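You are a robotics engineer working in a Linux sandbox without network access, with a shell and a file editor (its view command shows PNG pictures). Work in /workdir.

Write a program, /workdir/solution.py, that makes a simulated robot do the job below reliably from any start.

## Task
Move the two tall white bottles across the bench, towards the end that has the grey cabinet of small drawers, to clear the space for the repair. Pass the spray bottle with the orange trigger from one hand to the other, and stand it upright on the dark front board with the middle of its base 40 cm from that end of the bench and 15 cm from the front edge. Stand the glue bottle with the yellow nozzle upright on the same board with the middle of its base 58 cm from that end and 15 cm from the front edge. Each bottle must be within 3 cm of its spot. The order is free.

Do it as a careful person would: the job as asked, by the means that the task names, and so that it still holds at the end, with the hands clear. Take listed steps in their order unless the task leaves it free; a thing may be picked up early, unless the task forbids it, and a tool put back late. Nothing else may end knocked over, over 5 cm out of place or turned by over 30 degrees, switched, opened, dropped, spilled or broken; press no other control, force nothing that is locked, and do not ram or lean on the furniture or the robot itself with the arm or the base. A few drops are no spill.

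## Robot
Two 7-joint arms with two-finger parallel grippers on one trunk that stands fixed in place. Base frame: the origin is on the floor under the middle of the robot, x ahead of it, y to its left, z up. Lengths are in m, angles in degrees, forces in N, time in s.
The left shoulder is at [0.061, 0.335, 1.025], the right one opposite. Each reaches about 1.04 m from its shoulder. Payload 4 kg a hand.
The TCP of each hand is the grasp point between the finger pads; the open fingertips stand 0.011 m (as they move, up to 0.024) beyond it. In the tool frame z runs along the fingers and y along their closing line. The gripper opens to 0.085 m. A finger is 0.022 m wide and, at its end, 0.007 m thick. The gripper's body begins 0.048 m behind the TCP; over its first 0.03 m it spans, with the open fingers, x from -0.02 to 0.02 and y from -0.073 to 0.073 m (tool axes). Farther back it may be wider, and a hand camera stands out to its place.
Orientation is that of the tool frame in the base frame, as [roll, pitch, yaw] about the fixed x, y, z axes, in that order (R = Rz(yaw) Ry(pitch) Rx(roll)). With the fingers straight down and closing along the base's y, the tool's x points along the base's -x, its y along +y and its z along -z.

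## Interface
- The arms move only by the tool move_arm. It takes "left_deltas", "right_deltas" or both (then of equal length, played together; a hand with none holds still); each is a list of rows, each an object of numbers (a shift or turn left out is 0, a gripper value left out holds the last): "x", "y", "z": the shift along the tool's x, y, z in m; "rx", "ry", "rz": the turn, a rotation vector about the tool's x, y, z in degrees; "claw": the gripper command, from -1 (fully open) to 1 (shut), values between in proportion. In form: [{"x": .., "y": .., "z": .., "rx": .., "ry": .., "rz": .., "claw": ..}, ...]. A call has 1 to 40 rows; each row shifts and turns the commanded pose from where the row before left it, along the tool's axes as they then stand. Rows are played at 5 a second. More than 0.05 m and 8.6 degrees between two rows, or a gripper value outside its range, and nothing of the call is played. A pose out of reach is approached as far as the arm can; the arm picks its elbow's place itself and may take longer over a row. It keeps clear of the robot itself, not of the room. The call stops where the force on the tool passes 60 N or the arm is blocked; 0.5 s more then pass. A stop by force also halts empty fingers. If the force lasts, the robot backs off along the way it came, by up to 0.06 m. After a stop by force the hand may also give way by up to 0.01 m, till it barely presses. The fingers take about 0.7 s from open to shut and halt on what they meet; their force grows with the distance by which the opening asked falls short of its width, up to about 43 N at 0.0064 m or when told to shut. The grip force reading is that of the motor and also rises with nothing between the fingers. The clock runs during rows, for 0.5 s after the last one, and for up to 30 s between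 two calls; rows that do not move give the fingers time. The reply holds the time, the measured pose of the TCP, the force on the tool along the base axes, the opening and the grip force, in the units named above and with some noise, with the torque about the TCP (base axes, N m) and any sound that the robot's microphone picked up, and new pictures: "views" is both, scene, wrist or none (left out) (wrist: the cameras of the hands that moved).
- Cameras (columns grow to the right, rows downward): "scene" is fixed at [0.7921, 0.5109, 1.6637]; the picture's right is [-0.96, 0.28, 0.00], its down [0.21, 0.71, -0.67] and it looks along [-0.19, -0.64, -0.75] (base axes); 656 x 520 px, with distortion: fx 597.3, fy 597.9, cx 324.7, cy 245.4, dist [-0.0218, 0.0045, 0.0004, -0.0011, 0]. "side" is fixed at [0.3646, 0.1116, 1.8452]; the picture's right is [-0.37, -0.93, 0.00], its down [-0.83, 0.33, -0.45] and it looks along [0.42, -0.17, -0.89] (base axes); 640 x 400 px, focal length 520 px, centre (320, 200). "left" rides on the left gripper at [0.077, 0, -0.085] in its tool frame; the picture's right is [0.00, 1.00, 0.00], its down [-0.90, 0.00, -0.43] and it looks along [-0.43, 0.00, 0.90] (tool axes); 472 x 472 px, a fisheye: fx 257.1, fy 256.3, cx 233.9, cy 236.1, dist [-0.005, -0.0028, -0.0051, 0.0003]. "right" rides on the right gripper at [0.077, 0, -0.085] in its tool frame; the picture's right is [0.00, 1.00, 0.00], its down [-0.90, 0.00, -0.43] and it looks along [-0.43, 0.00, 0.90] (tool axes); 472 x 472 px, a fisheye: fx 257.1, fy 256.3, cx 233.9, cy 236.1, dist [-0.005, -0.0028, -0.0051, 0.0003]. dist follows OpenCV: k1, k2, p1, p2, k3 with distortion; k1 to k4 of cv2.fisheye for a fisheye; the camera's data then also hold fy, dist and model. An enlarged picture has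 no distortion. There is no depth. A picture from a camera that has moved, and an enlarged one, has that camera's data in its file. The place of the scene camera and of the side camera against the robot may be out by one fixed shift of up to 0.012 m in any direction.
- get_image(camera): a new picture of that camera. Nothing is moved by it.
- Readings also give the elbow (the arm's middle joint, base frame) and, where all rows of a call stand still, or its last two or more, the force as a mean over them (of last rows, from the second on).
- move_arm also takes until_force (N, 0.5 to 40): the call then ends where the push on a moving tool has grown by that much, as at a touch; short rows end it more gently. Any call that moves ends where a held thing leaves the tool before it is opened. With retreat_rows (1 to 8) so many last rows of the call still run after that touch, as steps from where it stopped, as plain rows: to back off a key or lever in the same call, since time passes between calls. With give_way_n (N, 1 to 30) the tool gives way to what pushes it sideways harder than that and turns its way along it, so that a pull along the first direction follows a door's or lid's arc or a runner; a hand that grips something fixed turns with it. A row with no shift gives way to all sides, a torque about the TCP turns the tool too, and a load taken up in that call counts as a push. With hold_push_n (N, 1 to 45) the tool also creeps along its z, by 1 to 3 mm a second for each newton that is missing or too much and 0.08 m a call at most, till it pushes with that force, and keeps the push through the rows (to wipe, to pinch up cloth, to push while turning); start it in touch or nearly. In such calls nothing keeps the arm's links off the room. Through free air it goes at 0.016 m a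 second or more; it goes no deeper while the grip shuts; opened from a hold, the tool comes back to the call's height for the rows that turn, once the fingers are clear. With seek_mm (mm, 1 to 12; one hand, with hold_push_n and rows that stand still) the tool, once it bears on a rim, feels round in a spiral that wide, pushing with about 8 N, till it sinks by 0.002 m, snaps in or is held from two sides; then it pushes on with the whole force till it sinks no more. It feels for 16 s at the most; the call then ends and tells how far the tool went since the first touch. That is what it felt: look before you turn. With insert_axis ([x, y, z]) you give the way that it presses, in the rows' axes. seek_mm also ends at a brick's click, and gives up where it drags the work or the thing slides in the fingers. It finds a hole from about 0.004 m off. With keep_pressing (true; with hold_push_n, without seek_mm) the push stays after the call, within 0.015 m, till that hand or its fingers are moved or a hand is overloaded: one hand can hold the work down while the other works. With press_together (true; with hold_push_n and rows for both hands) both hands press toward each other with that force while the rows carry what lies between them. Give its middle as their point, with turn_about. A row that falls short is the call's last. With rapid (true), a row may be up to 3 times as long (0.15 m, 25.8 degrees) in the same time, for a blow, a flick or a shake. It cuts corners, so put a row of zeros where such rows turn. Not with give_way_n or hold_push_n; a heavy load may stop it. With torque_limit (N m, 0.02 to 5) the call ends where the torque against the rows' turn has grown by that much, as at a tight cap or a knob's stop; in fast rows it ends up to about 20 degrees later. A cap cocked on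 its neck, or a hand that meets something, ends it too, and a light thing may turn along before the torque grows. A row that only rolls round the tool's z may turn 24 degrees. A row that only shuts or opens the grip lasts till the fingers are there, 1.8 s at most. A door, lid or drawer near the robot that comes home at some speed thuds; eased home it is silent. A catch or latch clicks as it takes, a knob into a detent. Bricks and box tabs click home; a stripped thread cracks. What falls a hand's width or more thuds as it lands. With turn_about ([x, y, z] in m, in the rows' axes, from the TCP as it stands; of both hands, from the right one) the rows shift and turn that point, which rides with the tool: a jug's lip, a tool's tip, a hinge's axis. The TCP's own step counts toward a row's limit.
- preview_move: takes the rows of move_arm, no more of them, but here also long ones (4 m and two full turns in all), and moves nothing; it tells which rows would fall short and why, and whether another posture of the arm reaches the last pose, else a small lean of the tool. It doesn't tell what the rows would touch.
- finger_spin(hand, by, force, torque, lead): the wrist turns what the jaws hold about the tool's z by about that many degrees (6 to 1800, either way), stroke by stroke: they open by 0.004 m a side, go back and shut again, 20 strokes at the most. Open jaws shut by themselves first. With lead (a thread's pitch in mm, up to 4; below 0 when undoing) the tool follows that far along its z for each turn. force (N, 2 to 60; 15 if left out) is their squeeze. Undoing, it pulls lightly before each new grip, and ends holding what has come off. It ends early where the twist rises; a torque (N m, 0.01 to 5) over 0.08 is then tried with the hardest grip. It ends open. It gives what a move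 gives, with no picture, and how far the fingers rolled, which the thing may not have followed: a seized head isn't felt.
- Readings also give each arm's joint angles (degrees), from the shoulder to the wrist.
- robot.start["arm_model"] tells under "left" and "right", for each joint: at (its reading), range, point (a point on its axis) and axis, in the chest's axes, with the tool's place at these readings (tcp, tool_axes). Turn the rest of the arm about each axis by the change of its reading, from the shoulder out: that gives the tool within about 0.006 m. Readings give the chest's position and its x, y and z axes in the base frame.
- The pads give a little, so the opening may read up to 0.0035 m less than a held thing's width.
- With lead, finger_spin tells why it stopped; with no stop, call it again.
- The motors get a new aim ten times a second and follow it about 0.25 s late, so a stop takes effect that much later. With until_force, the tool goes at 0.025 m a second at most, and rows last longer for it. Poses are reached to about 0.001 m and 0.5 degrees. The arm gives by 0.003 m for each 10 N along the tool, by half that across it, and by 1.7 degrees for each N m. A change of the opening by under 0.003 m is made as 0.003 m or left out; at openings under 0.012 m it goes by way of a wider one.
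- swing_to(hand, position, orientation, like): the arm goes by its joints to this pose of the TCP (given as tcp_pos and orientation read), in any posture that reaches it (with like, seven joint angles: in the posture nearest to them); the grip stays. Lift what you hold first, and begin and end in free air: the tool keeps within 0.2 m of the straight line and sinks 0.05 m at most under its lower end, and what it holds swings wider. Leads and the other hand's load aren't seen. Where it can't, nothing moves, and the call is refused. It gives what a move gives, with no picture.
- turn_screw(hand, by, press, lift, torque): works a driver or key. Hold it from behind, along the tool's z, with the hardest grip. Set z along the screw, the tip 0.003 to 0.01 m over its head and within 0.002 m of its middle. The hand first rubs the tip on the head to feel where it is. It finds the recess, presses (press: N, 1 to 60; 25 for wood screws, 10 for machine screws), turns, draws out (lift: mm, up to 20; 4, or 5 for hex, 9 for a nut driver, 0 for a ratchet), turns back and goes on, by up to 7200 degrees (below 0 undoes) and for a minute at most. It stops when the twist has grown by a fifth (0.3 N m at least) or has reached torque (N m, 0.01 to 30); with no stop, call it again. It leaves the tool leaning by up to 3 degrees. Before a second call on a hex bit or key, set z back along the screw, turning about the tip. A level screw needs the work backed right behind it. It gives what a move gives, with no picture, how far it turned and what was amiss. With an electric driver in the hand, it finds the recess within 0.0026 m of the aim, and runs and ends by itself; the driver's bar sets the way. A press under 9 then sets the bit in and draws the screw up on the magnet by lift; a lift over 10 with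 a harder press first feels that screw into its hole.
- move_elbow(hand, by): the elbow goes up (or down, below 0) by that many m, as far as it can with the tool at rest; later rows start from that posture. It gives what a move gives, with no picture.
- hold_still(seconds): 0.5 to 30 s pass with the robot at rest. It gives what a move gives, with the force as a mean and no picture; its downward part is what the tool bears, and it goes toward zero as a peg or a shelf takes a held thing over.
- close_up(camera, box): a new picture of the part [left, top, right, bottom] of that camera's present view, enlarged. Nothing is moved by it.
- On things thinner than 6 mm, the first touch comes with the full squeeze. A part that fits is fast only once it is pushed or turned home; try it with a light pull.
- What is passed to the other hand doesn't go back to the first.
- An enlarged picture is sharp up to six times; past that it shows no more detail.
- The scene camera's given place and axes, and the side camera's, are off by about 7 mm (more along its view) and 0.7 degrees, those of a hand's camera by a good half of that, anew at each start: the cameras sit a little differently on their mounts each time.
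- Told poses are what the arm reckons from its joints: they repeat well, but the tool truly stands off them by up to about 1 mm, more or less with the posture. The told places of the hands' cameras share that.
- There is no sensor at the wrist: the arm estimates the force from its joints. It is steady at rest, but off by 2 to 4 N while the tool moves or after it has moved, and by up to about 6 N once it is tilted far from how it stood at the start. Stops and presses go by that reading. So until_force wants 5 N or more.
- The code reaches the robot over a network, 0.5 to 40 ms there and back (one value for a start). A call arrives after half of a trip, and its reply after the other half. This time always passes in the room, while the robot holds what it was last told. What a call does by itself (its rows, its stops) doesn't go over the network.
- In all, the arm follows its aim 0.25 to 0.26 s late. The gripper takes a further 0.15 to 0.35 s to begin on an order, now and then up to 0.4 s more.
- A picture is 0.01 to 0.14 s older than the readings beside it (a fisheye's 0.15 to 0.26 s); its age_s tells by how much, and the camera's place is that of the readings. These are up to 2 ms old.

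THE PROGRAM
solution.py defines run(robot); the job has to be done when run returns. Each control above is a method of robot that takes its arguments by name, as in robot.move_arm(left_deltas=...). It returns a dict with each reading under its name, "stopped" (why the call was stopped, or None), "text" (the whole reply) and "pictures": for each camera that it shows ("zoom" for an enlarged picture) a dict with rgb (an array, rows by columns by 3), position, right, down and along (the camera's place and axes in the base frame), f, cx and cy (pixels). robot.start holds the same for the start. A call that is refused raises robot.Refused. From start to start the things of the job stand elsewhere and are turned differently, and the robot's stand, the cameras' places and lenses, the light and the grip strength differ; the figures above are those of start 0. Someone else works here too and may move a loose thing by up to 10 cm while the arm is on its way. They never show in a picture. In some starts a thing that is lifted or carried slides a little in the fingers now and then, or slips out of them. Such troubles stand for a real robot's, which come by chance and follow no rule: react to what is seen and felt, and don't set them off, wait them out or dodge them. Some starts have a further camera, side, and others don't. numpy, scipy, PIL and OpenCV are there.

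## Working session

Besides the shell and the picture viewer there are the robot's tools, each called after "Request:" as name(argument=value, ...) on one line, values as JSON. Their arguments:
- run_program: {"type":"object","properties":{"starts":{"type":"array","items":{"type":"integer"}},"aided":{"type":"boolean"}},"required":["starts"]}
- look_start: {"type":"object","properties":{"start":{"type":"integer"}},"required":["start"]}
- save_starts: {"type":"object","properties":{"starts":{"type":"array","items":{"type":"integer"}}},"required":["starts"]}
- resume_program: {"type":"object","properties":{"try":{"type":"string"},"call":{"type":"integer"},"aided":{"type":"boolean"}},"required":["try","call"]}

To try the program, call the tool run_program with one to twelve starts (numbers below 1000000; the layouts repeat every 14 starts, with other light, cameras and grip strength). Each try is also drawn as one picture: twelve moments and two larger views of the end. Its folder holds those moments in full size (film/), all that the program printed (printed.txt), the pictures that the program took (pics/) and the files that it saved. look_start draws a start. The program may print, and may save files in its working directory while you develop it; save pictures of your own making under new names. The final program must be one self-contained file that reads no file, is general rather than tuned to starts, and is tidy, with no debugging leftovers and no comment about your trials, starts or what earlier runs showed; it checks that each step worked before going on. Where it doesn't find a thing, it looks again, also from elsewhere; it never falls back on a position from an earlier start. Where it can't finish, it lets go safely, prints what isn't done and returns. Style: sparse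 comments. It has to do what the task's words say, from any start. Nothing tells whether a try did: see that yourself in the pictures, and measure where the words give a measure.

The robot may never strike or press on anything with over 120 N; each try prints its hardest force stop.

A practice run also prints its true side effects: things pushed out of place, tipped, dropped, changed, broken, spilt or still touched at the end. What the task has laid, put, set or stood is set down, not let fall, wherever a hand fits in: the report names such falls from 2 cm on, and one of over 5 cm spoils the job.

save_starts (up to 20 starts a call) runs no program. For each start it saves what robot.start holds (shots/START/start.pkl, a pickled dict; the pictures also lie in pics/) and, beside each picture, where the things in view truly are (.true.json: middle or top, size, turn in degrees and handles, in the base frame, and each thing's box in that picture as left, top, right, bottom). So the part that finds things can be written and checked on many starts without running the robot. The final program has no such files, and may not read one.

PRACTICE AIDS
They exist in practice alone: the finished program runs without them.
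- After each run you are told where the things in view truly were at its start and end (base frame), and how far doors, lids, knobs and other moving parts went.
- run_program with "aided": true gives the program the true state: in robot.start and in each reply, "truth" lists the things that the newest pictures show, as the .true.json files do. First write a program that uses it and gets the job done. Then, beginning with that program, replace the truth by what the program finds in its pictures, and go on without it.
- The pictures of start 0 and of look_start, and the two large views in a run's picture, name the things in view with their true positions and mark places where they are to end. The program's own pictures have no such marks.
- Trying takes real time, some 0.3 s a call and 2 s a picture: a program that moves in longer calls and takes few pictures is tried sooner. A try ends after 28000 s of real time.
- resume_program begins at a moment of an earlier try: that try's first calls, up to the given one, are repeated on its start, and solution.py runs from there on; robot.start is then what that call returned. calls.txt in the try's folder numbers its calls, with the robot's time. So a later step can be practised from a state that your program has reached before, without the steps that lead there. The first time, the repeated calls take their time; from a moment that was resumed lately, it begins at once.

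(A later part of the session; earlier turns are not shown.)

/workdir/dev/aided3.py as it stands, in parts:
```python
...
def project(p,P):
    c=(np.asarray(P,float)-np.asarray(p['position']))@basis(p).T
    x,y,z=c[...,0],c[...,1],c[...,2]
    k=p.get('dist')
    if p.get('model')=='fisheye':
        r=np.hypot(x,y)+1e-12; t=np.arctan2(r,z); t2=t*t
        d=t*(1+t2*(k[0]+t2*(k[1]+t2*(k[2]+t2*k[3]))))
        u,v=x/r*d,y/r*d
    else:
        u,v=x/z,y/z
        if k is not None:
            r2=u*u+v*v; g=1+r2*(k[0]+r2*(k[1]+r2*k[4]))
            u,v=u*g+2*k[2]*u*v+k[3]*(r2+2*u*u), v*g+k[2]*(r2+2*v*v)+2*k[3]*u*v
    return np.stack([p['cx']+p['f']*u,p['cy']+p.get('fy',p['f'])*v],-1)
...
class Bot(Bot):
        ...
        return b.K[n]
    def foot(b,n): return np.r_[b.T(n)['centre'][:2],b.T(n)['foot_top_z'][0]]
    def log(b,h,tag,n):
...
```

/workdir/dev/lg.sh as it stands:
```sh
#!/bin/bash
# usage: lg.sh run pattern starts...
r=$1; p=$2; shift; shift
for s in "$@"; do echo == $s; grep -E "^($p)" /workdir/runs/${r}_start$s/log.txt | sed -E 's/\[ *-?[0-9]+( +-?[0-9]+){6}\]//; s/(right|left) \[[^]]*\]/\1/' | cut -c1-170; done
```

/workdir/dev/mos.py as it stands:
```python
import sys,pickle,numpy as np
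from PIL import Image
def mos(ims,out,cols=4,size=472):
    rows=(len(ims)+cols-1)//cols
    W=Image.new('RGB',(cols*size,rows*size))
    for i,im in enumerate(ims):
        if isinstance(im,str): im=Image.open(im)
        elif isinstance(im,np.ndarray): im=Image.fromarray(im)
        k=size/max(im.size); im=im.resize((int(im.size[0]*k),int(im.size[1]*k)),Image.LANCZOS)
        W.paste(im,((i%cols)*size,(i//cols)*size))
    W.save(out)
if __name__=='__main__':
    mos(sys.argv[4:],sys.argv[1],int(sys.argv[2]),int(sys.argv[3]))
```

Request:
run_program(starts=[1,8,9,11,14,15,16,17], aided=true)

```text
start 1: the program ran to its end; ended at 103 s after 72 calls; force stops 0; side effects: none; picture: runs/010_start1/film.png
truly, at the start (base frame, m): spray bottle middle [0.833, -0.224, 0.985], turned -90.0 degrees; bench front board top [0.78, -0.29, 0.85], turned -90.0 degrees; glue bottle middle [0.809, -0.065, 0.937], turned 50.0 degrees
truly, at the end (base frame, m): spray bottle middle [0.796, 0.316, 0.985], turned -60.0 degrees; bench front board top [0.78, -0.29, 0.85], turned -90.0 degrees; glue bottle middle [0.792, 0.149, 0.937], turned 33.0 degrees; spray bottle trigger middle [0.778, 0.348, 1.075], turned to -0.0 degrees (shut 0.0, open 20.0); transmitter back cover middle [0.978, 0.061, 0.862], turned 94.0 degrees; insulating tape middle [0.97, 0.28, 0.859], turned -90.0 degrees; corroded battery plug middle [1.007, -0.2, 0.887], turned 63.0 degrees; pliers middle [0.982, 0.403, 0.858], turned 10.0 degrees; art brush middle [1.02, 0.35, 0.855], turned 2.0 degrees; glass dish middle [1.09, 0.27, 0.868], turned -90.0 degrees
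truly, parts that move: spray bottle trigger turns from 0 (shut) to 20 (open) degrees: -0 at the start, -0 to -0 on the way, -0 at the end; left stick yoke turns from -28 (shut) to 28 (open) degrees: 0.4 at the start, 0.4 to 0.4 on the way, 0.4 at the end; left control stick turns from 0 (shut) to 28 (open) degrees: 0 at the start, 0 to 0 on the way, 0 at the end; right stick yoke turns from -28 (shut) to 28 (open) degrees: 0.4 at the start, 0.4 to 0.4 on the way, 0.4 at the end; yellow toggle switch turns from -14 (shut) to 14 (open) degrees: 14 at the start, 14 to 14 on the way, 14 at the end; right control stick turns from 0 (shut) to 28 (open) degrees: 0 at the start, 0 to 0 on the way, 0 at the end; aerial tip slides from 0 (shut) to 145 (open) mm: -0 at the start, -0 to -0 on the way, -0 at the end; lamp knob turns from 0 (shut) to 90 (open) degrees: 90 at the start, 90 to 90 on the way, 90 at the end

start 8: the program ran to its end; ended at 104 s after 76 calls; force stops 0; side effects: none; picture: runs/010_start8/film.png
truly, at the start (base frame, m): spray bottle middle [0.808, -0.399, 0.985], turned -90.0 degrees; bench front board top [0.73, -0.34, 0.85], turned -90.0 degrees; glue bottle middle [0.782, -0.127, 0.937], turned 88.0 degrees
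truly, at the end (base frame, m): spray bottle middle [0.739, 0.283, 0.985], turned -54.0 degrees; bench front board top [0.73, -0.34, 0.85], turned -90.0 degrees; glue bottle middle [0.743, 0.1, 0.937], turned 47.0 degrees; spray bottle trigger middle [0.718, 0.313, 1.075], turned to -0.0 degrees (shut 0.0, open 20.0); transmitter back cover middle [0.928, 0.011, 0.862], turned 94.0 degrees; insulating tape middle [0.92, 0.23, 0.859], turned -90.0 degrees; corroded battery plug middle [0.957, -0.25, 0.887], turned 63.0 degrees; pliers middle [0.932, 0.352, 0.858], turned 10.0 degrees; art brush middle [0.97, 0.3, 0.855], turned 2.0 degrees; glass dish middle [1.04, 0.22, 0.868], turned -90.0 degrees
truly, parts that move: spray bottle trigger turns from 0 (shut) to 20 (open) degrees: -0 at the start, -0 to -0 on the way, -0 at the end; left stick yoke turns from -28 (shut) to 28 (open) degrees: 0.4 at the start, 0.4 to 0.4 on the way, 0.4 at the end; left control stick turns from 0 (shut) to 28 (open) degrees: 0 at the start, 0 to 0 on the way, 0 at the end; right stick yoke turns from -28 (shut) to 28 (open) degrees: 0.4 at the start, 0.4 to 0.4 on the way, 0.4 at the end; yellow toggle switch turns from -14 (shut) to 14 (open) degrees: 14 at the start, 14 to 14 on the way, 14 at the end; right control stick turns from 0 (shut) to 28 (open) degrees: 0 at the start, 0 to 0 on the way, 0 at the end; aerial tip slides from 0 (shut) to 145 (open) mm: -0 at the start, -0 to -0 on the way, -0 at the end; lamp knob turns from 0 (shut) to 90 (open) degrees: 90 at the start, 90 to 90 on the way, 90 at the end

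start 9: the program ran to its end; ended at 105 s after 72 calls; force stops 0; side effects: none; picture: runs/010_start9/film.png
truly, at the start (base frame, m): spray bottle middle [0.755, -0.29, 0.985], turned -90.0 degrees; bench front board top [0.73, -0.29, 0.85], turned -90.0 degrees; glue bottle middle [0.745, -0.095, 0.937], turned -113.0 degrees
truly, at the end (base frame, m): spray bottle middle [0.743, 0.312, 0.985], turned -57.0 degrees; bench front board top [0.73, -0.29, 0.85], turned -90.0 degrees; glue bottle middle [0.739, 0.149, 0.937], turned -143.0 degrees; spray bottle trigger middle [0.724, 0.343, 1.075], turned to -0.0 degrees (shut 0.0, open 20.0); transmitter back cover middle [0.928, 0.061, 0.862], turned 94.0 degrees; insulating tape middle [0.92, 0.28, 0.859], turned -90.0 degrees; corroded battery plug middle [0.957, -0.2, 0.887], turned 63.0 degrees; pliers middle [0.932, 0.402, 0.858], turned 10.0 degrees; art brush middle [0.97, 0.35, 0.855], turned 2.0 degrees; glass dish middle [1.04, 0.27, 0.868], turned -90.0 degrees
truly, parts that move: spray bottle trigger turns from 0 (shut) to 20 (open) degrees: -0 at the start, -0 to -0 on the way, -0 at the end; left stick yoke turns from -28 (shut) to 28 (open) degrees: 0.4 at the start, 0.4 to 0.4 on the way, 0.4 at the end; right stick yoke turns from -28 (shut) to 28 (open) degrees: 0.4 at the start, 0.4 to 0.4 on the way, 0.4 at the end; right control stick turns from 0 (shut) to 28 (open) degrees: 0 at the start, 0 to 0 on the way, 0 at the end; left control stick turns from 0 (shut) to 28 (open) degrees: 0 at the start, 0 to 0 on the way, 0 at the end; yellow toggle switch turns from -14 (shut) to 14 (open) degrees: 14 at the start, 14 to 14 on the way, 14 at the end; lamp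 knob turns from 0 (shut) to 90 (open) degrees: 90 at the start, 90 to 90 on the way, 90 at the end; red toggle switch turns from -14 (shut) to 14 (open) degrees: 14 at the start, 14 to 14 on the way, 14 at the end

start 11: the program ran to its end; ended at 97 s after 70 calls; force stops 0; side effects: none; picture: runs/010_start11/film.png
truly, at the start (base frame, m): spray bottle middle [0.718, -0.248, 0.985], turned -90.0 degrees; bench front board top [0.68, -0.34, 0.85], turned -90.0 degrees; glue bottle middle [0.695, -0.11, 0.937], turned 5.0 degrees
truly, at the end (base frame, m): spray bottle middle [0.693, 0.261, 0.985], turned -58.0 degrees; bench front board top [0.68, -0.34, 0.85], turned -90.0 degrees; glue bottle middle [0.691, 0.101, 0.937], turned 35.0 degrees; spray bottle trigger middle [0.674, 0.292, 1.075], turned to -0.0 degrees (shut 0.0, open 20.0); transmitter back cover middle [0.878, 0.011, 0.862], turned 94.0 degrees; insulating tape middle [0.87, 0.23, 0.859], turned -90.0 degrees; pliers middle [0.882, 0.352, 0.858], turned 10.0 degrees; corroded battery plug middle [0.907, -0.25, 0.887], turned 63.0 degrees; flat screwdriver middle [0.92, 0.45, 0.865], turned -5.0 degrees; art brush middle [0.92, 0.3, 0.855], turned 2.0 degrees; glass dish middle [0.99, 0.22, 0.868], turned -90.0 degrees
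truly, parts that move: spray bottle trigger turns from 0 (shut) to 20 (open) degrees: -0 at the start, -0 to -0 on the way, -0 at the end; right stick yoke turns from -28 (shut) to 28 (open) degrees: 0.4 at the start, 0.4 to 0.4 on the way, 0.4 at the end; left stick yoke turns from -28 (shut) to 28 (open) degrees: 0.4 at the start, 0.4 to 0.4 on the way, 0.4 at the end; left control stick turns from 0 (shut) to 28 (open) degrees: 0 at the start, 0 to 0 on the way, 0 at the end; yellow toggle switch turns from -14 (shut) to 14 (open) degrees: 14 at the start, 14 to 14 on the way, 14 at the end; right control stick turns from 0 (shut) to 28 (open) degrees: 0 at the start, 0 to 0 on the way, 0 at the end; aerial tip slides from 0 (shut) to 145 (open) mm: -0 at the start, -0 to -0 on the way, -0 at the end; lamp knob turns from 0 (shut) to 90 (open) degrees: 90 at the start, 90 to 90 on the way, 90 at the end

start 14: the program ran to its end; ended at 100 s after 72 calls; force stops 0; side effects: none; picture: runs/010_start14/film.png
truly, at the start (base frame, m): spray bottle middle [0.831, -0.32, 0.985], turned -90.0 degrees; bench front board top [0.78, -0.39, 0.85], turned -90.0 degrees; glue bottle middle [0.792, -0.18, 0.937], turned 43.0 degrees
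truly, at the end (base frame, m): spray bottle middle [0.79, 0.228, 0.985], turned -54.0 degrees; bench front board top [0.78, -0.39, 0.85], turned -90.0 degrees; glue bottle middle [0.786, 0.047, 0.937], turned 35.0 degrees; spray bottle trigger middle [0.769, 0.258, 1.075], turned to -0.0 degrees (shut 0.0, open 20.0); transmitter back cover middle [0.978, -0.039, 0.862], turned 94.0 degrees; insulating tape middle [0.97, 0.18, 0.859], turned -90.0 degrees; corroded battery plug middle [1.007, -0.3, 0.887], turned 63.0 degrees; pliers middle [0.982, 0.302, 0.858], turned 10.0 degrees; art brush middle [1.02, 0.25, 0.855], turned 2.0 degrees; glass dish middle [1.09, 0.17, 0.868], turned -90.0 degrees
truly, parts that move: spray bottle trigger turns from 0 (shut) to 20 (open) degrees: -0 at the start, -0 to -0 on the way, -0 at the end; left stick yoke turns from -28 (shut) to 28 (open) degrees: 0.4 at the start, 0.4 to 0.4 on the way, 0.4 at the end; left control stick turns from 0 (shut) to 28 (open) degrees: 0 at the start, 0 to 0 on the way, 0 at the end; right stick yoke turns from -28 (shut) to 28 (open) degrees: 0.4 at the start, 0.4 to 0.4 on the way, 0.4 at the end; yellow toggle switch turns from -14 (shut) to 14 (open) degrees: 14 at the start, 14 to 14 on the way, 14 at the end; right control stick turns from 0 (shut) to 28 (open) degrees: 0 at the start, 0 to 0 on the way, 0 at the end; aerial tip slides from 0 (shut) to 145 (open) mm: -0 at the start, -0 to -0 on the way, -0 at the end; red toggle switch turns from -14 (shut) to 14 (open) degrees: 14 at the start, 14 to 14 on the way, 14 at the end

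start 15: the program ran to its end; ended at 102 s after 72 calls; force stops 0; side effects: none; picture: runs/010_start15/film.png
truly, at the start (base frame, m): spray bottle middle [0.833, -0.225, 0.985], turned -90.0 degrees; bench front board top [0.78, -0.29, 0.85], turned -90.0 degrees; glue bottle middle [0.809, -0.065, 0.937], turned 50.0 degrees
truly, at the end (base frame, m): spray bottle middle [0.792, 0.33, 0.985], turned -55.0 degrees; bench front board top [0.78, -0.29, 0.85], turned -90.0 degrees; glue bottle middle [0.791, 0.15, 0.937], turned 35.0 degrees; spray bottle trigger middle [0.771, 0.36, 1.075], turned to -0.0 degrees (shut 0.0, open 20.0); transmitter back cover middle [0.978, 0.061, 0.862], turned 94.0 degrees; insulating tape middle [0.97, 0.28, 0.859], turned -90.0 degrees; corroded battery plug middle [1.007, -0.2, 0.887], turned 63.0 degrees; pliers middle [0.982, 0.402, 0.858], turned 10.0 degrees; art brush middle [1.02, 0.35, 0.855], turned 2.0 degrees; glass dish middle [1.09, 0.27, 0.868], turned -90.0 degrees
truly, parts that move: spray bottle trigger turns from 0 (shut) to 20 (open) degrees: -0 at the start, -0 to -0 on the way, -0 at the end; left control stick turns from 0 (shut) to 28 (open) degrees: 0 at the start, 0 to 0 on the way, 0 at the end; right stick yoke turns from -28 (shut) to 28 (open) degrees: 0.4 at the start, 0.4 to 0.4 on the way, 0.4 at the end; right control stick turns from 0 (shut) to 28 (open) degrees: 0 at the start, 0 to 0 on the way, 0 at the end; left stick yoke turns from -28 (shut) to 28 (open) degrees: 0.4 at the start, 0.4 to 0.4 on the way, 0.4 at the end; yellow toggle switch turns from -14 (shut) to 14 (open) degrees: 14 at the start, 14 to 14 on the way, 14 at the end; aerial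 tip slides from 0 (shut) to 145 (open) mm: -0 at the start, -0 to -0 on the way, -0 at the end; lamp knob turns from 0 (shut) to 90 (open) degrees: 90 at the start, 90 to 90 on the way, 90 at the end

start 16: the program ran to its end; ended at 95 s after 70 calls; force stops 0; side effects: none; picture: runs/010_start16/film.png
truly, at the start (base frame, m): spray bottle middle [0.853, -0.275, 0.985], turned -90.0 degrees; bench front board top [0.78, -0.34, 0.85], turned -90.0 degrees; glue bottle middle [0.88, -0.159, 0.937], turned 121.0 degrees
truly, at the end (base frame, m): spray bottle middle [0.792, 0.279, 0.985], turned -55.0 degrees; bench front board top [0.78, -0.34, 0.85], turned -90.0 degrees; glue bottle middle [0.784, 0.101, 0.937], turned 149.0 degrees; spray bottle trigger middle [0.771, 0.309, 1.075], turned to -0.0 degrees (shut 0.0, open 20.0); insulating tape middle [0.97, 0.23, 0.859], turned -90.0 degrees; transmitter back cover middle [0.978, 0.011, 0.862], turned 94.0 degrees; pliers middle [0.982, 0.352, 0.858], turned 10.0 degrees; art brush middle [1.02, 0.3, 0.855], turned 2.0 degrees; glass dish middle [1.09, 0.22, 0.868], turned -90.0 degrees; flat screwdriver middle [1.02, 0.45, 0.865], turned -5.0 degrees
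truly, parts that move: spray bottle trigger turns from 0 (shut) to 20 (open) degrees: -0 at the start, -0 to -0 on the way, -0 at the end; left stick yoke turns from -28 (shut) to 28 (open) degrees: 0.4 at the start, 0.4 to 0.4 on the way, 0.4 at the end; left control stick turns from 0 (shut) to 28 (open) degrees: 0 at the start, 0 to 0 on the way, 0 at the end; right stick yoke turns from -28 (shut) to 28 (open) degrees: 0.4 at the start, 0.4 to 0.4 on the way, 0.4 at the end; right control stick turns from 0 (shut) to 28 (open) degrees: 0 at the start, 0 to 0 on the way, 0 at the end; yellow toggle switch turns from -14 (shut) to 14 (open) degrees: 14 at the start, 14 to 14 on the way, 14 at the end; aerial tip slides from 0 (shut) to 145 (open) mm: -0 at the start, -0 to -0 on the way, -0 at the end; lamp knob turns from 0 (shut) to 90 (open) degrees: 90 at the start, 90 to 90 on the way, 90 at the end

start 17: the program ran to its end; ended at 97 s after 68 calls; force stops 0; side effects: none; picture: runs/010_start17/film.png
truly, at the start (base frame, m): spray bottle middle [0.726, -0.196, 0.985], turned -90.0 degrees; bench front board top [0.73, -0.34, 0.85], turned -90.0 degrees; glue bottle middle [0.76, -0.086, 0.937], turned 148.0 degrees
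truly, at the end (base frame, m): spray bottle middle [0.742, 0.279, 0.985], turned -55.0 degrees; bench front board top [0.73, -0.34, 0.85], turned -90.0 degrees; glue bottle middle [0.741, 0.099, 0.937], turned 151.0 degrees; spray bottle trigger middle [0.721, 0.309, 1.075], turned to -0.0 degrees (shut 0.0, open 20.0); insulating tape middle [0.92, 0.23, 0.859], turned -90.0 degrees; transmitter back cover middle [0.928, 0.011, 0.862], turned 94.0 degrees; pliers middle [0.932, 0.352, 0.858], turned 10.0 degrees; art brush middle [0.97, 0.3, 0.855], turned 2.0 degrees; glass dish middle [1.04, 0.22, 0.868], turned -90.0 degrees; flat screwdriver middle [0.97, 0.45, 0.865], turned -5.0 degrees
truly, parts that move: spray bottle trigger turns from 0 (shut) to 20 (open) degrees: -0 at the start, -0 to -0 on the way, -0 at the end; left stick yoke turns from -28 (shut) to 28 (open) degrees: 0.4 at the start, 0.4 to 0.4 on the way, 0.4 at the end; right stick yoke turns from -28 (shut) to 28 (open) degrees: 0.4 at the start, 0.4 to 0.4 on the way, 0.4 at the end; left control stick turns from 0 (shut) to 28 (open) degrees: 0 at the start, 0 to 0 on the way, 0 at the end; right control stick turns from 0 (shut) to 28 (open) degrees: 0 at the start, 0 to 0 on the way, 0 at the end; yellow toggle switch turns from -14 (shut) to 14 (open) degrees: 14 at the start, 14 to 14 on the way, 14 at the end; aerial tip slides from 0 (shut) to 145 (open) mm: -0 at the start, -0 to -0 on the way, -0 at the end; lamp knob turns from 0 (shut) to 90 (open) degrees: 90 at the start, 90 to 90 on the way, 90 at the end
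```

```bash
cd /workdir; dev/lg.sh 010 "lift|lane|meet|STOP|EXTRA|LOST|alone|over|closed" 1 8 9 | cut -c1-140 | awk '/^==/{n=0} /^over/{n++} n<1||/^over/&&n==1'; for s in 14 15 16 17; do echo -n "$s: "; grep both runs/010_start$s/log.txt | cut -d' ' -f6- | uniq | wc -l; done; grep -E "^(ready|watch|meet|closed|over|back)" runs/010_start9/log.txt | sed -E 's/^(\w+) [0-9.]+ (\w+) (\[[^]]*\]).*(\[ *-?[0-9]+( +-?[0-9]+){6}\]).*/\1 \2 \3 \4/'
```

```text
== 1
closed 29.2 right [0.5, 3.2, -1.7] 0.0297 31.9  | [0.833, -0.225, 0.985] -90.0 0 0.85 rel [-0.059  0.    -0.002]
lift 30.5 right [0.8, 2.1, -9.1] 0.0297 30.8  | [0.834, -0.223, 1.009] -90.0 0 0.874 rel [-0.059 -0.    -0.001]
lane 33.4 right [2.6, 4.0, -9.5] 0.0297 31.5  | [0.777, -0.234, 1.009] -90.0 0 0.874 rel [-0.06  -0.    -0.002]
lane 35.6 right [1.2, 4.8, -9.5] 0.0297 32.2  | [0.72, -0.244, 1.01] -90.0 0 0.874 rel [-0.059 -0.    -0.002]
lane 37.5 right [1.8, 2.1, -9.6] 0.0297 31.5  | [0.72, -0.191, 1.01] -90.0 0 0.875 rel [-0.059 -0.    -0.002]
lane 39.5 right [0.8, 4.0, -8.6] 0.0297 31.8  | [0.72, -0.14, 1.01] -90.0 0 0.875 rel [-0.059 -0.    -0.002]
lane 41.4 right [0.9, 1.9, -9.7] 0.0297 32.1  | [0.721, -0.088, 1.009] -90.0 0 0.874 rel [-0.06  -0.    -0.001]
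lane 43.3 right [2.2, 2.3, -9.5] 0.0297 31.5  | [0.721, -0.036, 1.01] -90.0 0 0.875 rel [-0.059 -0.    -0.001]
lane 45.3 right [2.1, 2.8, -8.1] 0.0297 31.9  | [0.721, 0.016, 1.009] -90.0 0 0.874 rel [-0.06  -0.    -0.001]
lane 47.2 right [0.4, 2.0, -9.8] 0.0297 31.6  | [0.721, 0.067, 1.009] -90.0 0 0.874 rel [-0.06   0.    -0.002]
meet 49.2 right [1.7, 2.0, -10.2] 0.0297 31.8  | [0.771, 0.116, 1.009] -68.0 0 0.874 rel [-0.06   0.001 -0.002]
closed 57.5 left [0.5, 1.2, 2.0] 0.0561 32.0  | [0.771, 0.115, 1.009] -68.0 1 0.874 rel [0.057 0.    0.003]
closed 57.5 right [2.4, 0.7, -8.4] 0.0297 32.0  | [0.771, 0.115, 1.009] -68.0 1 0.874 rel [-0.06  -0.    -0.003]
alone 59.1 left [0.7, 0.8, 0.1] 0.0561 31.1  | [0.771, 0.114, 1.007] -68.0 0 0.872 rel [0.058 0.    0.003]
over 67.8 left [0.2, -2.5, 1.8] 0.0549 31.5  | [0.798, 0.318, 0.985] -60.0 1 0.849 rel [ 0.036 -0.     0.021]
== 8
closed 27.1 right [-1.5, 2.4, -2.1] 0.03 26.8  | [0.808, -0.399, 0.985] -90.0 0 0.85 rel [-0.059 -0.001 -0.002]
lift 28.4 right [-1.4, 3.0, -10.7] 0.03 26.7  | [0.807, -0.398, 1.01] -90.0 0 0.874 rel [-0.058 -0.001 -0.002]
lane 30.5 right [-1.7, 1.6, -9.0] 0.03 27.1  | [0.749, -0.408, 1.009] -90.0 0 0.874 rel [-0.059 -0.001 -0.002]
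lane 33.4 right [-1.7, 2.1, -8.8] 0.03 27.1  | [0.694, -0.417, 1.011] -90.0 1 0.875 rel [-0.058 -0.001 -0.002]
lane 36.0 right [-1.4, 1.3, -8.3] 0.0296 26.8  | [0.692, -0.365, 1.008] -87.0 0 0.873 rel [-0.061 -0.002 -0.002]
lane 38.1 right [-1.3, 2.2, -9.5] 0.0296 26.9  | [0.693, -0.311, 1.008] -87.0 0 0.873 rel [-0.061 -0.001 -0.002]
lane 40.1 right [-1.4, 1.7, -9.9] 0.0296 26.9  | [0.693, -0.258, 1.008] -87.0 0 0.873 rel [-0.061 -0.001 -0.002]
lane 42.0 right [-3.4, 1.2, -9.4] 0.0296 26.5  | [0.694, -0.206, 1.008] -87.0 0 0.873 rel [-0.061 -0.001 -0.002]
lane 43.9 right [-2.0, 2.3, -10.9] 0.0296 27.1  | [0.693, -0.153, 1.008] -87.0 0 0.873 rel [-0.061 -0.001 -0.002]
lane 45.8 right [-1.5, 0.9, -9.3] 0.0296 26.9  | [0.693, -0.1, 1.008] -87.0 0 0.873 rel [-0.061 -0.001 -0.002]
lane 47.8 right [-1.2, 2.2, -8.4] 0.0296 27.1  | [0.693, -0.047, 1.008] -87.0 0 0.873 rel [-0.061 -0.002 -0.001]
lane 49.7 right [-2.8, 2.7, -9.4] 0.0296 26.9  | [0.692, 0.005, 1.008] -87.0 0 0.873 rel [-0.061 -0.001 -0.002]
meet 52.2 right [0.2, 3.0, -10.3] 0.0296 26.9  | [0.72, 0.103, 1.007] -65.0 0 0.872 rel [-0.062 -0.001 -0.002]
closed 59.3 left [1.3, -1.2, 0.8] 0.0564 26.8  | [0.72, 0.103, 1.007] -64.0 0 0.872 rel [ 0.056 -0.     0.001]
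closed 59.3 right [-0.9, 2.7, -11.6] 0.0296 26.4  | [0.72, 0.103, 1.007] -64.0 0 0.872 rel [-0.062 -0.001 -0.002]
alone 60.8 left [0.6, -2.1, -2.8] 0.0564 27.0  | [0.722, 0.099, 1.006] -64.0 3 0.868 rel [ 0.057 -0.001  0.004]
over 68.7 left [0.4, -3.4, -1.5] 0.0564 26.8  | [0.743, 0.279, 1.007] -54.0 3 0.87 rel [ 0.057 -0.001  0.004]
== 9
closed 27.7 right [-1.4, -0.5, 2.5] 0.03 24.1  | [0.753, -0.288, 0.985] -90.0 1 0.85 rel [-0.059 -0.003 -0.001]
lift 29.2 right [-2.9, 2.5, -9.0] 0.03 24.7  | [0.754, -0.287, 1.009] -90.0 1 0.873 rel [-0.058 -0.003 -0.001]
lane 31.1 right [-0.5, 0.1, -8.1] 0.03 24.7  | [0.704, -0.298, 1.011] -90.0 1 0.875 rel [-0.059 -0.002 -0.001]
lane 33.1 right [-1.7, 0.6, -7.0] 0.03 24.9  | [0.656, -0.308, 1.01] -90.0 1 0.874 rel [-0.059 -0.002 -0.001]
lane 36.0 right [-1.2, 0.8, -7.5] 0.03 24.9  | [0.655, -0.249, 1.01] -90.0 1 0.875 rel [-0.059 -0.003 -0.002]
lane 38.2 right [-2.4, -0.3, -8.2] 0.03 25.1  | [0.655, -0.193, 1.01] -90.0 1 0.874 rel [-0.059 -0.003 -0.002]
lane 40.4 right [-2.3, 0.8, -8.0] 0.0293 24.6  | [0.65, -0.139, 1.006] -85.0 4 0.867 rel [-0.062 -0.004 -0.009]
lane 42.5 right [-3.7, -0.7, -9.1] 0.0293 25.2  | [0.65, -0.083, 1.006] -85.0 4 0.867 rel [-0.062 -0.003 -0.009]
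lane 44.7 right [-2.6, 0.8, -9.8] 0.0293 24.4  | [0.649, -0.025, 1.006] -85.0 4 0.868 rel [-0.063 -0.003 -0.009]
lane 46.8 right [-2.6, 0.3, -9.7] 0.0293 24.1  | [0.649, 0.034, 1.006] -85.0 4 0.867 rel [-0.062 -0.003 -0.009]
meet 49.5 right [-3.6, 1.2, -9.1] 0.0293 24.5  | [0.716, 0.097, 1.007] -63.0 4 0.868 rel [-0.062 -0.003 -0.008]
closed 56.6 left [3.3, 2.2, 2.6] 0.0571 24.9  | [0.715, 0.096, 1.006] -63.0 3 0.869 rel [0.061 0.002 0.001]
closed 56.6 right [-4.6, -1.5, -9.2] 0.0293 24.8  | [0.715, 0.096, 1.006] -63.0 3 0.869 rel [-0.062 -0.003 -0.008]
alone 59.1 left [0.0, -1.4, -0.4] 0.0569 23.6  | [0.711, 0.1, 1.005] -61.0 4 0.866 rel [ 0.059  0.003 -0.006]
over 68.2 left [-2.5, -4.1, 0.5] 0.0556 24.4  | [0.751, 0.319, 0.986] -57.0 5 0.848 rel [ 0.038 -0.003  0.022]
14: 3
15: 3
16: 3
17: 3
ready right [ 0.5601 -0.4798  1.2002] [-100   47  -94   99  -11   35   64]
watch left [0.5798 0.3999 1.1503] [-64  24 -31 100 -66  66 115]
closed right [ 0.7532 -0.2917  1.044 ] [-56  94 -93  87   0  19  93]
meet right [0.72   0.1001 1.0692] [-16  91 -94  75   1  14  90]
closed left [0.7094 0.1117 0.9477] [-28  60 -39  92 -80  38 143]
closed right [0.7193 0.0995 1.0686] [-16  91 -94  75   1  14  90]
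back right [ 0.6839 -0.0144  1.0628] [-32  92 -94  87   2  17  90]
over left [0.7309 0.343  0.9548] [-43  60 -30  80 -65  56 129]
back left [0.6646 0.4388 0.9614] [-54  58 -28  81 -59  66 130]
watch left [0.5803 0.3994 1.1502] [-63  24 -31 100 -66  66 114]
watch right [ 0.5804 -0.3505  1.1486] [-91  40 -96 120 -15   2  58]
closed right [ 0.7439 -0.0981  0.9216] [-34  80 -72  80   2  22  81]
over right [0.7364 0.149  0.9446] [  7  66 -56  86 -28 -39  69]
back right [0.6459 0.0839 0.9618] [ -1  60 -60 109 -24 -52  61]
```

```bash
cd /workdir; cat > dev/p1_see.py <<'EOF'
"""Moves the spray bottle (by way of both hands) and the glue bottle to their spots on the bench."""
from dataclasses import dataclass
from itertools import product

import cv2
import numpy as np
from scipy.spatial import cKDTree
from scipy.spatial.transform import Rotation

BENCH_Z = 0.85
UP = np.array([0.0, 0.0, 1.0])
WHITE, TINTED, LABEL = 0, 1, 2


# ---------------------------------------------------------------- poses (4 x 4 matrices)

def pose(position=(0, 0, 0), rotation=np.eye(3)):
    T = np.eye(4)
    T[:3, :3], T[:3, 3] = rotation, position
    return T


def inverse(T):
    return pose(-T[:3, :3].T @ T[:3, 3], T[:3, :3].T)


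def apply(T, points):
    return np.asarray(points) @ T[:3, :3].T + T[:3, 3]


def shifted(T, by):
    return pose(T[:3, 3] + by, T[:3, :3])


def turn(axis, degrees):
    return Rotation.from_rotvec(np.asarray(axis) * degrees, degrees=True).as_matrix()


def unit(v):
    return v / (np.linalg.norm(v, axis=-1, keepdims=True) + 1e-12)


def wrap(degrees, period=360):
    return (degrees + period / 2) % period - period / 2


def bearing(v):
    return np.degrees(np.arctan2(v[1], v[0]))


def standing(xy, yaw, lift=0.0):
    return pose([xy[0], xy[1], BENCH_Z + lift], turn(UP, yaw))


def tilt(T):
    return np.degrees(np.arccos(np.clip(T[2, 2], -1, 1)))


def ramp(x, low, high):
    return np.clip((x - low) / (high - low), 0, 1)


# ---------------------------------------------------------------- shapes

class Shape:
    """A bottle as stacks of rounded rings: (height, offset, half length, half thickness, squareness), in mm.

    Its frame has the origin in the middle of the base, z up and x along the long side.
    """

    def __init__(self, parts, label):
        self.parts = [np.array(rings, float) * [1e-3, 1e-3, 1e-3, 1e-3, 1] for _, rings in parts]
        centres, areas, paints, ends, sides = [], [], [], [], []
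        for (paint, _), rings in zip(parts, self.parts):
            a = self._mesh(rings)
            b = np.roll(a, -1, 1)
            centre = (a[:-1] + a[1:] + b[:-1] + b[1:]) / 4
            face = sum(map(len, centres)) + np.arange(centre.size // 3).reshape(centre.shape[:2])
            centres.append(centre.reshape(-1, 3))
            areas.append(np.cross(b[1:] - a[:-1], a[1:] - b[:-1]).reshape(-1, 3) / 2)
            paints.append(np.full(face.size, paint))
            ends += [np.stack([a[:-1], a[1:]], -2).reshape(-1, 2, 3), np.stack([a, b], -2)[1:-1].reshape(-1, 2, 3)]
            sides += [np.dstack([face, np.roll(face, 1, 1)]).reshape(-1, 2), np.dstack([face[:-1], face[1:]]).reshape(-1, 2)]
        self.centres, self.areas, self.paints, self.ends, self.sides = map(
            np.concatenate, (centres, areas, paints, ends, sides))
        low, high, half_width = np.array(label) / 1000
        x, _, z = self.centres.T
        self.paints[(z > low) & (z < high) & (abs(x) < half_width)] = LABEL
        self.height = z.max()
        self.tree = cKDTree(self.centres)

    @staticmethod
    def _mesh(rings):
        rows = [np.linspace(a, b, int((b[0] - a[0]) / 0.007) + 1, endpoint=False) for a, b in zip(rings, rings[1:])]
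        shrink = np.array([[1, 1, k, k, 1] for k in (0.01, 0.5)])
        z, offset, a, b, power = np.vstack([rings[0] * shrink, *rows, rings[-1], rings[-1] * shrink[::-1]]).T[..., None]
        angle = np.linspace(0, 2 * np.pi, 40, endpoint=False)
        c, s = np.cos(angle), np.sin(angle)
        r = (abs(c) ** power + abs(s) ** power) ** (-1 / power)
        return np.dstack([offset + a * r * c, b * r * s, z + 0 * r])

    def contains(self, points):
        inside = np.zeros(points.shape[:-1], bool)
        for rings in self.parts:
            near = (points[..., 2] > rings[0, 0]) & (points[..., 2] < rings[-1, 0]) & (abs(points[..., 1]) < rings[:, 3].max())
            x, y, z = points[near].T
            offset, a, b, power = (np.interp(z, rings[:, 0], column) for column in rings.T[1:])
            inside[near] |= abs((x - offset) / a) ** power + abs(y / b) ** power < 1
        return inside

    def outline(self, eye):
        """The mesh edges that bound the shape as seen from eye: their ends, outward normals and paints."""
        front = ((eye - self.centres) * self.areas).sum(1) > 0
        rim = front[self.sides[:, 0]] != front[self.sides[:, 1]]
        faces = self.sides[rim]
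        return self.ends[rim], unit(unit(self.areas[faces]).sum(1)), self.paints[faces].max(1)


SPRAY_SHAPE = Shape([
    (WHITE, [(0, 0, 50, 25, 2.6), (8, 0, 54.5, 29, 2.6), (100, 0, 54, 29, 2.6), (118, 0, 49, 27, 2.5),
             (140, 0, 36, 23, 2.3), (160, 0, 24.5, 19, 2.1), (178, 0, 15.5, 14.8, 2), (190, 0, 13.8, 13.8, 2),
             (212, 0, 13.8, 13.8, 2)]),
    (TINTED, [(208, 0, 16.7, 16.7, 2), (226, 0, 16.7, 16.7, 2), (227, 0, 11, 11, 2), (240, 0, 11, 11, 2)]),
    (WHITE, [(227, 35, 5, 12, 5), (236, 27, 11.5, 13, 5), (238, 12, 25, 13, 5), (248, -5.5, 39, 13, 5),
             (264, -9, 35.5, 13, 5), (267, -11, 32.5, 12, 5), (270, -30, 12, 10, 5)]),
    (TINTED, [(250, -50, 8, 8, 5), (266, -50, 8, 8, 5)]),
    (TINTED, [(201, -42, 2.5, 6, 4), (218, -43.5, 3.5, 6, 4), (248, -36, 4.5, 6, 4)]),
], label=(12, 92, 50))

GLUE_SHAPE = Shape([
    (WHITE, [(0, 0, 29, 17.5, 3), (6, 0, 33, 21, 3), (92, 0, 33, 21, 3), (102, 0, 30, 20, 2.8),
             (116, 0, 19.5, 15.5, 2.3), (126, 0, 12.5, 12.5, 2), (134, 0, 12.5, 12.5, 2)]),
    (TINTED, [(130, 0, 15, 15, 2), (145, 0, 15, 15, 2), (148, 0, 7.3, 7.3, 2), (175, 0, 3, 3, 2)]),
], label=(12, 76, 30))

# Boxes in the tool frame (low corner, high corner): palm, wrist, camera side, lower block.
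HAND_BOXES = np.array([[(-20, -40, -110), (20, 40, -48)], [(-42, -42, -330), (42, 42, -105)],
                       [(0, -25, -170), (100, 25, -90)], [(-56, -20, -124), (0, 20, -86)]]) / 1000


def hand_boxes(gap):
    y, tip = gap / 2, 0.024 - 0.013 * (gap / 0.085) ** 2
    finger = np.array([[(-0.012, y, tip - 0.045), (0.012, y + 0.014, tip)],
                       [(-0.02, y, -0.06), (0.02, y + 0.032, tip - 0.04)],
                       [(-0.02, 0, -0.095), (0.02, 0.073, -0.048)]])
    return np.concatenate([HAND_BOXES, finger, np.sort(finger * [1, -1, 1], 1)])


class HandShape:
    def __init__(self, gap):
        self.boxes = hand_boxes(gap)

    def contains(self, points):
        inside = np.zeros(points.shape[:-1], bool)
        near = (points[..., 2] < 0.025) & (abs(points[..., 1]) < 0.075) & (abs(points[..., 0]) < 0.1)
        p = points[near][:, None]
        inside[near] = ((p > self.boxes[:, 0]) & (p < self.boxes[:, 1])).all(2).any(1)
        return inside


# ---------------------------------------------------------------- pictures

class View:
    """A picture with its camera; solids are the (shape, pose) pairs that may hide something in it."""

    def __init__(self, picture, offset=0.0, solids=()):
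        self.lens, self.solids = picture, list(solids)
        self.eye = np.asarray(picture["position"], float) + offset
        self.axes = np.array([picture["right"], picture["down"], picture["along"]], float)
        self.rgb = cv2.GaussianBlur(np.asarray(picture["rgb"], np.float32) / 255, (0, 0), 0.6)
        hue, saturation, value = cv2.split(cv2.cvtColor(self.rgb, cv2.COLOR_RGB2HSV))
        self.pale = self.rgb.min(2)
        self.white = ramp(saturation, 0.42, 0.28) * ramp(self.pale, 0.18, 0.36)
        self.tinted = ramp(hue, 20, 27) * ramp(hue, 72, 62) * ramp(saturation, 0.45, 0.62) * ramp(value, 0.25, 0.42)

    def project(self, points):
        x, y, z = np.moveaxis((points - self.eye) @ self.axes.T, -1, 0)
        lens, r = self.lens, np.hypot(x, y) + 1e-9
        k, angle = lens.get("dist", np.zeros(5)), np.arctan2(r, z)
        if lens.get("model") == "fisheye":
            scale = angle * np.polyval([k[3], k[2], k[1], k[0], 1], angle ** 2) / r
            u, v = x * scale, y * scale
        else:
            u, v = x / np.maximum(z, 1e-3), y / np.maximum(z, 1e-3)
            rr = u * u + v * v
            scale = np.polyval([k[4], k[1], k[0], 1], rr) + 2 * (k[2] * v + k[3] * u)
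            u, v = u * scale + k[3] * rr, v * scale + k[2] * rr
        pixels = np.stack([lens["cx"] + lens["f"] * u, lens["cy"] + lens.get("fy", lens["f"]) * v], -1)
        return np.where(angle[..., None] < 1.06, pixels, -1e4)

    def frames(self, pixels):
        return ((pixels > 1) & (pixels < np.array(self.pale.shape[::-1]) - 2)).all(-1)

    def sees(self, points, solids=()):
        seen = self.frames(self.project(points))
        rays = self.eye - points[seen]
        steps = np.minimum(0.002 + 0.3 * np.linspace(0, 1, 36) ** 2, np.linalg.norm(rays, axis=1)[:, None] - 0.02)
        probes = points[seen][:, None] + unit(rays)[:, None] * steps[..., None]
        hidden = np.zeros(len(rays), bool)
        for shape, T in [*self.solids, *solids]:
            hidden |= shape.contains(apply(inverse(T), probes)).any(1)
        seen[seen] = ~hidden
        return seen

    def edges(self, pixels, normals, paints, offsets):
        """How much it looks as if each paint ends at these offsets (pixels) along its outward normal."""
        half = np.maximum(1.0, offsets[:, 1:2] - offsets[:, :1])
        inner, outer = (pixels[:, None] + normals[:, None] * (offsets + d)[..., None] for d in (-half, half))
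        pale_in, pale_out = sample(self.pale, inner), sample(self.pale, outer)
        change = sample(self.rgb, inner) - sample(self.rgb, outer)
        strength = np.choose(paints[:, None], [
            (pale_in - pale_out) / (0.35 + 0.4 * pale_in),
            (change @ [0.6, 0.4, -1.0]) * 2 * sample(self.tinted, inner - normals[:, None]),
            abs(change).max(-1)])
        return np.tanh(2 * np.maximum(strength, 0)) * self.frames(outer)


def sample(image, pixels):
    flat = pixels.reshape(-1, 2).astype(np.float32)
    grid = np.resize(flat, (len(flat) // 1000 + 1, 1000, 2))
    values = cv2.remap(image, grid, None, cv2.INTER_LINEAR)
    return values.reshape(-1, *image.shape[2:])[:len(flat)].reshape(pixels.shape[:-1] + image.shape[2:])


def edge_terms(view, ends, outward, paints, spread):
    """Matches model edges to picture edges within about spread (m).

    Gives, for each edge: its pixel shift per metre of motion, the shift it asks for, a weight, and its support.
    """
    points = ends.mean(1)
    pixels = view.project(points)
    slope = np.stack([view.project(points + d) - pixels for d in 1e-5 * np.eye(3)], -1) / 1e-5
    along = np.einsum("nij,nj->ni", slope, ends[:, 1] - ends[:, 0])
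    normals = unit(along[:, ::-1] * [1, -1])
    normals *= np.sign(np.einsum("ni,nij,nj->n", normals, slope, outward))[:, None]
    gain = np.einsum("ni,nij->nj", normals, slope)
    sigma = np.hypot(spread * np.linalg.norm(gain, axis=1), 0.8)
    steps = np.linspace(-2.5, 2.5, 31)
    strength = view.edges(pixels, normals, paints, sigma[:, None] * steps)
    belief = strength ** 3 * np.exp(-steps ** 2 / 2)
    miss = sigma * (belief @ steps) / (belief.sum(1) + 1e-9)
    length = np.linalg.norm(along, axis=1)
    weight = length * belief.max(1) / (belief.max(1) + 0.02) / sigma ** 2
    return gain, miss, weight, length, ramp((strength * np.exp(-steps ** 2 / 4)).max(1), 0.05, 0.3)


def visible_outline(view, shape, T, solids):
    ends, outward, paints = shape.outline(apply(inverse(T), view.eye))
    ends, outward = apply(T, ends), outward @ T[:3, :3].T
    seen = view.sees(ends.mean(1) + 0.001 * outward, [(shape, T), *solids]) & view.frames(view.project(ends)).all(1)
    return ends[seen], outward[seen], paints[seen]


ON_BOARD = np.array([0.02, 0.02, 1e-4, 1e-4, 1e-4, 0.5])
IN_HAND = np.array([0.01, 0.01, 0.01, 0.08, 0.08, 0.15])


def refine(views, shape, T, freedom, solids=(), spreads=(8, 6, 4, 3, 2, 1.5, 1, 1, 0.7, 0.7)):
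    """Pulls the shape's outline onto the edges in the pictures; freedom bounds each step (m, rad)."""
    for spread in spreads:
        middle = apply(T, UP * shape.height / 2)
        H, g = np.diag(20 / freedom ** 2), np.zeros(6)
        for view in views:
            ends, outward, paints = visible_outline(view, shape, T, solids)
            if len(ends):
                gain, miss, weight, _, _ = edge_terms(view, ends, outward, paints, spread / 1000)
                J = np.hstack([gain, np.cross(ends.mean(1) - middle, gain)])
                H += J.T @ (J * weight[:, None])
                g += J.T @ (miss * weight)
        step = 1.3 * np.linalg.solve(H, g)
        T = pose(middle + step[:3], Rotation.from_rotvec(step[3:]).as_matrix()) @ pose(-middle) @ T
    return T


def agreement(view, shape, T, solids=()):
    """How well a picture bears out the shape at this pose (0 to 1), and how much of the shape it shows."""
    points, areas = apply(T, shape.centres[::3]), shape.areas[::3] @ T[:3, :3].T
    paints, size = shape.paints[::3], np.maximum((unit(view.eye - points) * areas).sum(1), 0)
    shown = size.copy()
    shown[size > 0] *= view.sees((points + 0.001 * unit(areas))[size > 0], [(shape, T), *solids])
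    outline = visible_outline(view, shape, T, solids)
    if shown.sum() < 0.08 * size.sum() or len(outline[0]) < 10:
        return 0.0, 0.0
    *_, length, support = edge_terms(view, *outline, 0.001)
    marks = [np.average(support, weights=length * np.where(outline[2] == LABEL, 0.2, 1))]
    for paint, image in ((WHITE, view.white), (TINTED, view.tinted)):
        own = paints == paint
        if shown[own].sum() > 0.15 * size[own].sum():
            marks.append(np.average(sample(image, view.project(points[own])), weights=shown[own]))
    return float(np.prod(marks)), shown.sum() / size.sum()
EOF
cat > dev/ds.py <<'EOF'
import sys,pickle,glob,time; sys.path.insert(0,'/workdir/dev')
import numpy as np, cv2
from mos import mos
np.set_printoptions(precision=2,suppress=True,linewidth=200)
CAM_POS=np.array([0.077,0,-0.085]); a=np.radians(25.37)
CAM_AX=np.array([[0,1,0],[-np.cos(a),0,-np.sin(a)],[-np.sin(a),0,np.cos(a)]])
def hand_of(p):
    A=np.array([p['right'],p['down'],p['along']]); R=A.T@CAM_AX
    T=np.eye(4); T[:3,:3]=R; T[:3,3]=p['position']-R@CAM_POS; return T
def truth(p,n):
    for t in p['truth'] or []:
        if t['name']==n: return t
def load(r): return pickle.load(open(f'/workdir/runs/{r}/shots.pkl','rb'))
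def draw(M,view,items,k=2,crop=True):
    im=cv2.resize(np.asarray(view.lens['rgb']),None,fx=k,fy=k,interpolation=cv2.INTER_CUBIC); al=[]
    for sh,T in items:
        e,_,pa=M.visible_outline(view,sh,T,[i for i in items if i[0] is not sh])
        u=(view.project(e)+.5)*k-.5; al.append(u.reshape(-1,2))
        for (a,b),c in zip(u,pa): cv2.line(im,tuple((a*16).astype(int)),tuple((b*16).astype(int)),[(255,0,0),(0,0,255),(0,255,0)][c],1,cv2.LINE_AA,4)
    al=np.vstack(al)
    if crop and len(al):
        lo=np.maximum(al.min(0)-10*k,0).astype(int); hi=(al.max(0)+10*k).astype(int); im=im[lo[1]:hi[1],lo[0]:hi[0]]
    return im
EOF
cat > dev/t_cal.py <<'EOF'
# reference calibration of the hand cameras from the true poses
from ds import *
import p1_see as M
from p1_see import *
SH={'spray bottle':SPRAY_SHAPE,'glue bottle':GLUE_SHAPE}
def corrected(p,c):
    H=hand_of(p); v=View(p,H[:3,:3]@c[:3],[(HandShape(0.085),H)])
    v.axes=v.axes@Rotation.from_rotvec(H[:3,:3]@c[3:]).as_matrix().T
    return v
def items(p):
    o=[]
    for n,sh in SH.items():
        t=truth(p,n)
        if t and t['tilt']==0 and t['foot_top_z'][0]==0.85: o.append((sh,standing(t['centre'],t['yaw'])))
    return o
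TAGS=('survey','spray16','spray8','glue15','glue8','placed','gplaced')
if __name__=='__main__':
  out={}
  for r in sorted(glob.glob('/workdir/runs/009*')+glob.glob('/workdir/runs/010*')):
    r=r.split('/')[-1]; S=load(r)
    if len(S)<20: continue
    for cam in ('left','right'):
        P=[p for p in S if p['cam']==cam and p['tag'] in TAGS]
        c=np.zeros(6)
        for sp in (6,4,2,1,1,0.7,0.5):
            A=np.diag([1/.004**2]*3+[1/.007**2]*3)*10; g=-A@c
            for p in P:
                v=corrected(p,c); R=hand_of(p)[:3,:3]; it=items(p)
                for sh,T in it:
                    o=visible_outline(v,sh,T,[i for i in it if i[0] is not sh])
                    if len(o[0])==0: continue
                    gain,miss,w,_,_=edge_terms(v,*o,sp/1000)
                    J=-np.hstack([gain@R,np.cross(o[0].mean(1)-v.eye,gain)@R])
                    A+=J.T@(J*w[:,None]); g+=J.T@(miss*w)
            c+=1.2*np.linalg.solve(A,g)
        out[r,cam]=c; print(r,cam,c[:3]*1000,np.degrees(c[3:]))
  pickle.dump(out,open('/workdir/dev/cal.pkl','wb'))
EOF
cd dev; time python3 t_cal.py
```

```text
009_start10 left [-1.68 -2.94  9.06] [0.23 0.29 0.49]
009_start10 right [-12.04  -4.22  11.98] [-0.32  0.18  0.21]
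009_start11 left [ 1.52  7.96 -4.3 ] [ 0.82 -0.5   0.17]
009_start11 right [ 2.31  2.2  -6.62] [ 0.62  0.38 -0.32]
009_start12 left [ -5.25  -1.09 -10.89] [ 0.12 -0.45  0.32]
009_start12 right [-3.86  3.73  6.78] [ 0.28  0.37 -0.46]
009_start13 left [-1.82  0.33  2.67] [-0.15  0.13  0.19]
009_start13 right [ 0.36  0.21 -0.67] [ 0.53  0.04 -0.62]
009_start2 left [-0.   -0.38 -7.21] [ 0.23 -0.34 -0.46]
009_start2 right [ 3.4   1.66 -3.86] [ 0.14  0.02 -0.47]
009_start3 left [-8.63  2.68  3.75] [-0.01  0.04 -0.17]
009_start3 right [ 2.31 -1.9   4.31] [ 0.29  0.05 -0.35]
009_start4 left [ 5.99  0.17 -9.36] [ 0.41 -0.37 -0.18]
009_start4 right [-5.83 -0.52  3.38] [-0.55  0.02 -0.11]
009_start5 left [-1.65  1.32 -8.8 ] [ 0.11 -0.36 -0.02]
009_start5 right [-4.72  0.86  1.7 ] [-0.11  0.5   0.11]
009_start7 left [-2.96  0.56 -4.34] [ 0.17 -0.1   0.44]
009_start7 right [-1.57 -5.06  1.22] [-0.06  0.43 -0.05]
010_start1 left [-2.03  1.16 -3.13] [ 0.66 -0.67  0.02]
010_start1 right [-3.37  4.53  7.06] [-0.37  0.62 -0.05]
010_start11 left [ 2.78  8.31 -3.45] [ 0.84 -0.76  0.19]
010_start11 right [ 1.8   1.43 -7.02] [ 0.56  0.46 -0.26]
010_start14 left [-1.34  0.05 -4.78] [ 0.48 -1.07 -0.52]
010_start14 right [-6.93 -2.81  3.43] [ 0.32  0.04 -0.21]
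010_start15 left [-10.38   3.73   0.59] [ 0.51 -0.33 -0.14]
010_start15 right [-0.61  3.19 -7.42] [ 0.23 -0.08 -0.01]
010_start16 left [-8.81  4.27  1.54] [ 0.33 -0.13  0.31]
010_start16 right [ 0.61 -4.63  0.58] [-0.09 -0.5  -0.43]
010_start17 left [-1.72 -0.89 -3.95] [ 0.5   0.08 -0.32]
010_start17 right [-1.61 -1.55 -1.22] [-0.64 -0.09 -0.89]
010_start8 left [-5.31  0.04  9.58] [ 0.68 -0.14  0.07]
010_start8 right [-0.19  0.01 -2.34] [0.14 0.02 0.02]
010_start9 left [-1.6   4.6  -4.79] [ 0.64 -0.18  0.16]
010_start9 right [-4.77 -3.29  1.56] [ 0.67 -0.35 -0.19]
real	0m20.292s
user	0m20.192s
sys	0m0.631s
```

```bash
cd /workdir/dev; cat > t_view.py <<'EOF'
from t_cal import *
C=pickle.load(open('cal.pkl','rb'))
ims=[]
for r,cam,tag in (('009_start10','right','spray16'),('009_start12','left','corner0'),('010_start15','left','survey'),('009_start4','right','survey')):
    p=[p for p in load(r) if p['cam']==cam and p['tag']==tag][0]
    v=corrected(p,C[r,cam]); H=hand_of(p); k=6000
    y=np.arange(-0.078,0.078,1/k); z=np.arange(0.02,-0.055,-1/k)
    P=apply(H,np.dstack([0.011+0*y[None]*z[:,None],y[None]+0*z[:,None],z[:,None]+0*y[None]]))
    m=v.project(P).astype(np.float32); im=cv2.remap(p['rgb'],m,None,cv2.INTER_CUBIC); im=(255*(im/255)**0.6).astype(np.uint8)
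    for a in np.arange(-0.07,0.071,0.01): im[::4,int(round((a+0.078)*k))]=(255,0,0); cv2.putText(im,'%d'%round(a*1000),(int((a+0.078)*k),12),0,0.4,(0,255,0))
    for a in np.arange(-0.05,0.019,0.01): im[int(round((0.02-a)*k)),::4]=(255,0,0); cv2.putText(im,'%d'%round(a*1000),(0,int((0.02-a)*k)),0,0.4,(0,255,0))
    ims.append(im)
cv2.imwrite('../pics/a.png',np.vstack([np.hstack(ims[:2]),np.hstack(ims[2:])])[...,::-1])
ims=[]
r='009_start13'
for cam,tag in (('right','spray8'),('left','placed'),('left','glue8'),('left','gplaced'),('right','survey')):
    p=[p for p in load(r) if p['cam']==cam and p['tag']==tag][0]
    v=corrected(p,C[r,cam]); it=items(p); it=it[:1] if tag[0]!='g' else it[-1:]
    im=draw(M,v,it,4); k=800/im.shape[0]; ims.append(cv2.resize(im,(int(im.shape[1]*k),800),interpolation=cv2.INTER_AREA))
cv2.imwrite('../pics/b.png',np.hstack(ims)[...,::-1])
EOF
python3 t_view.py
```

```text
(no output)
```

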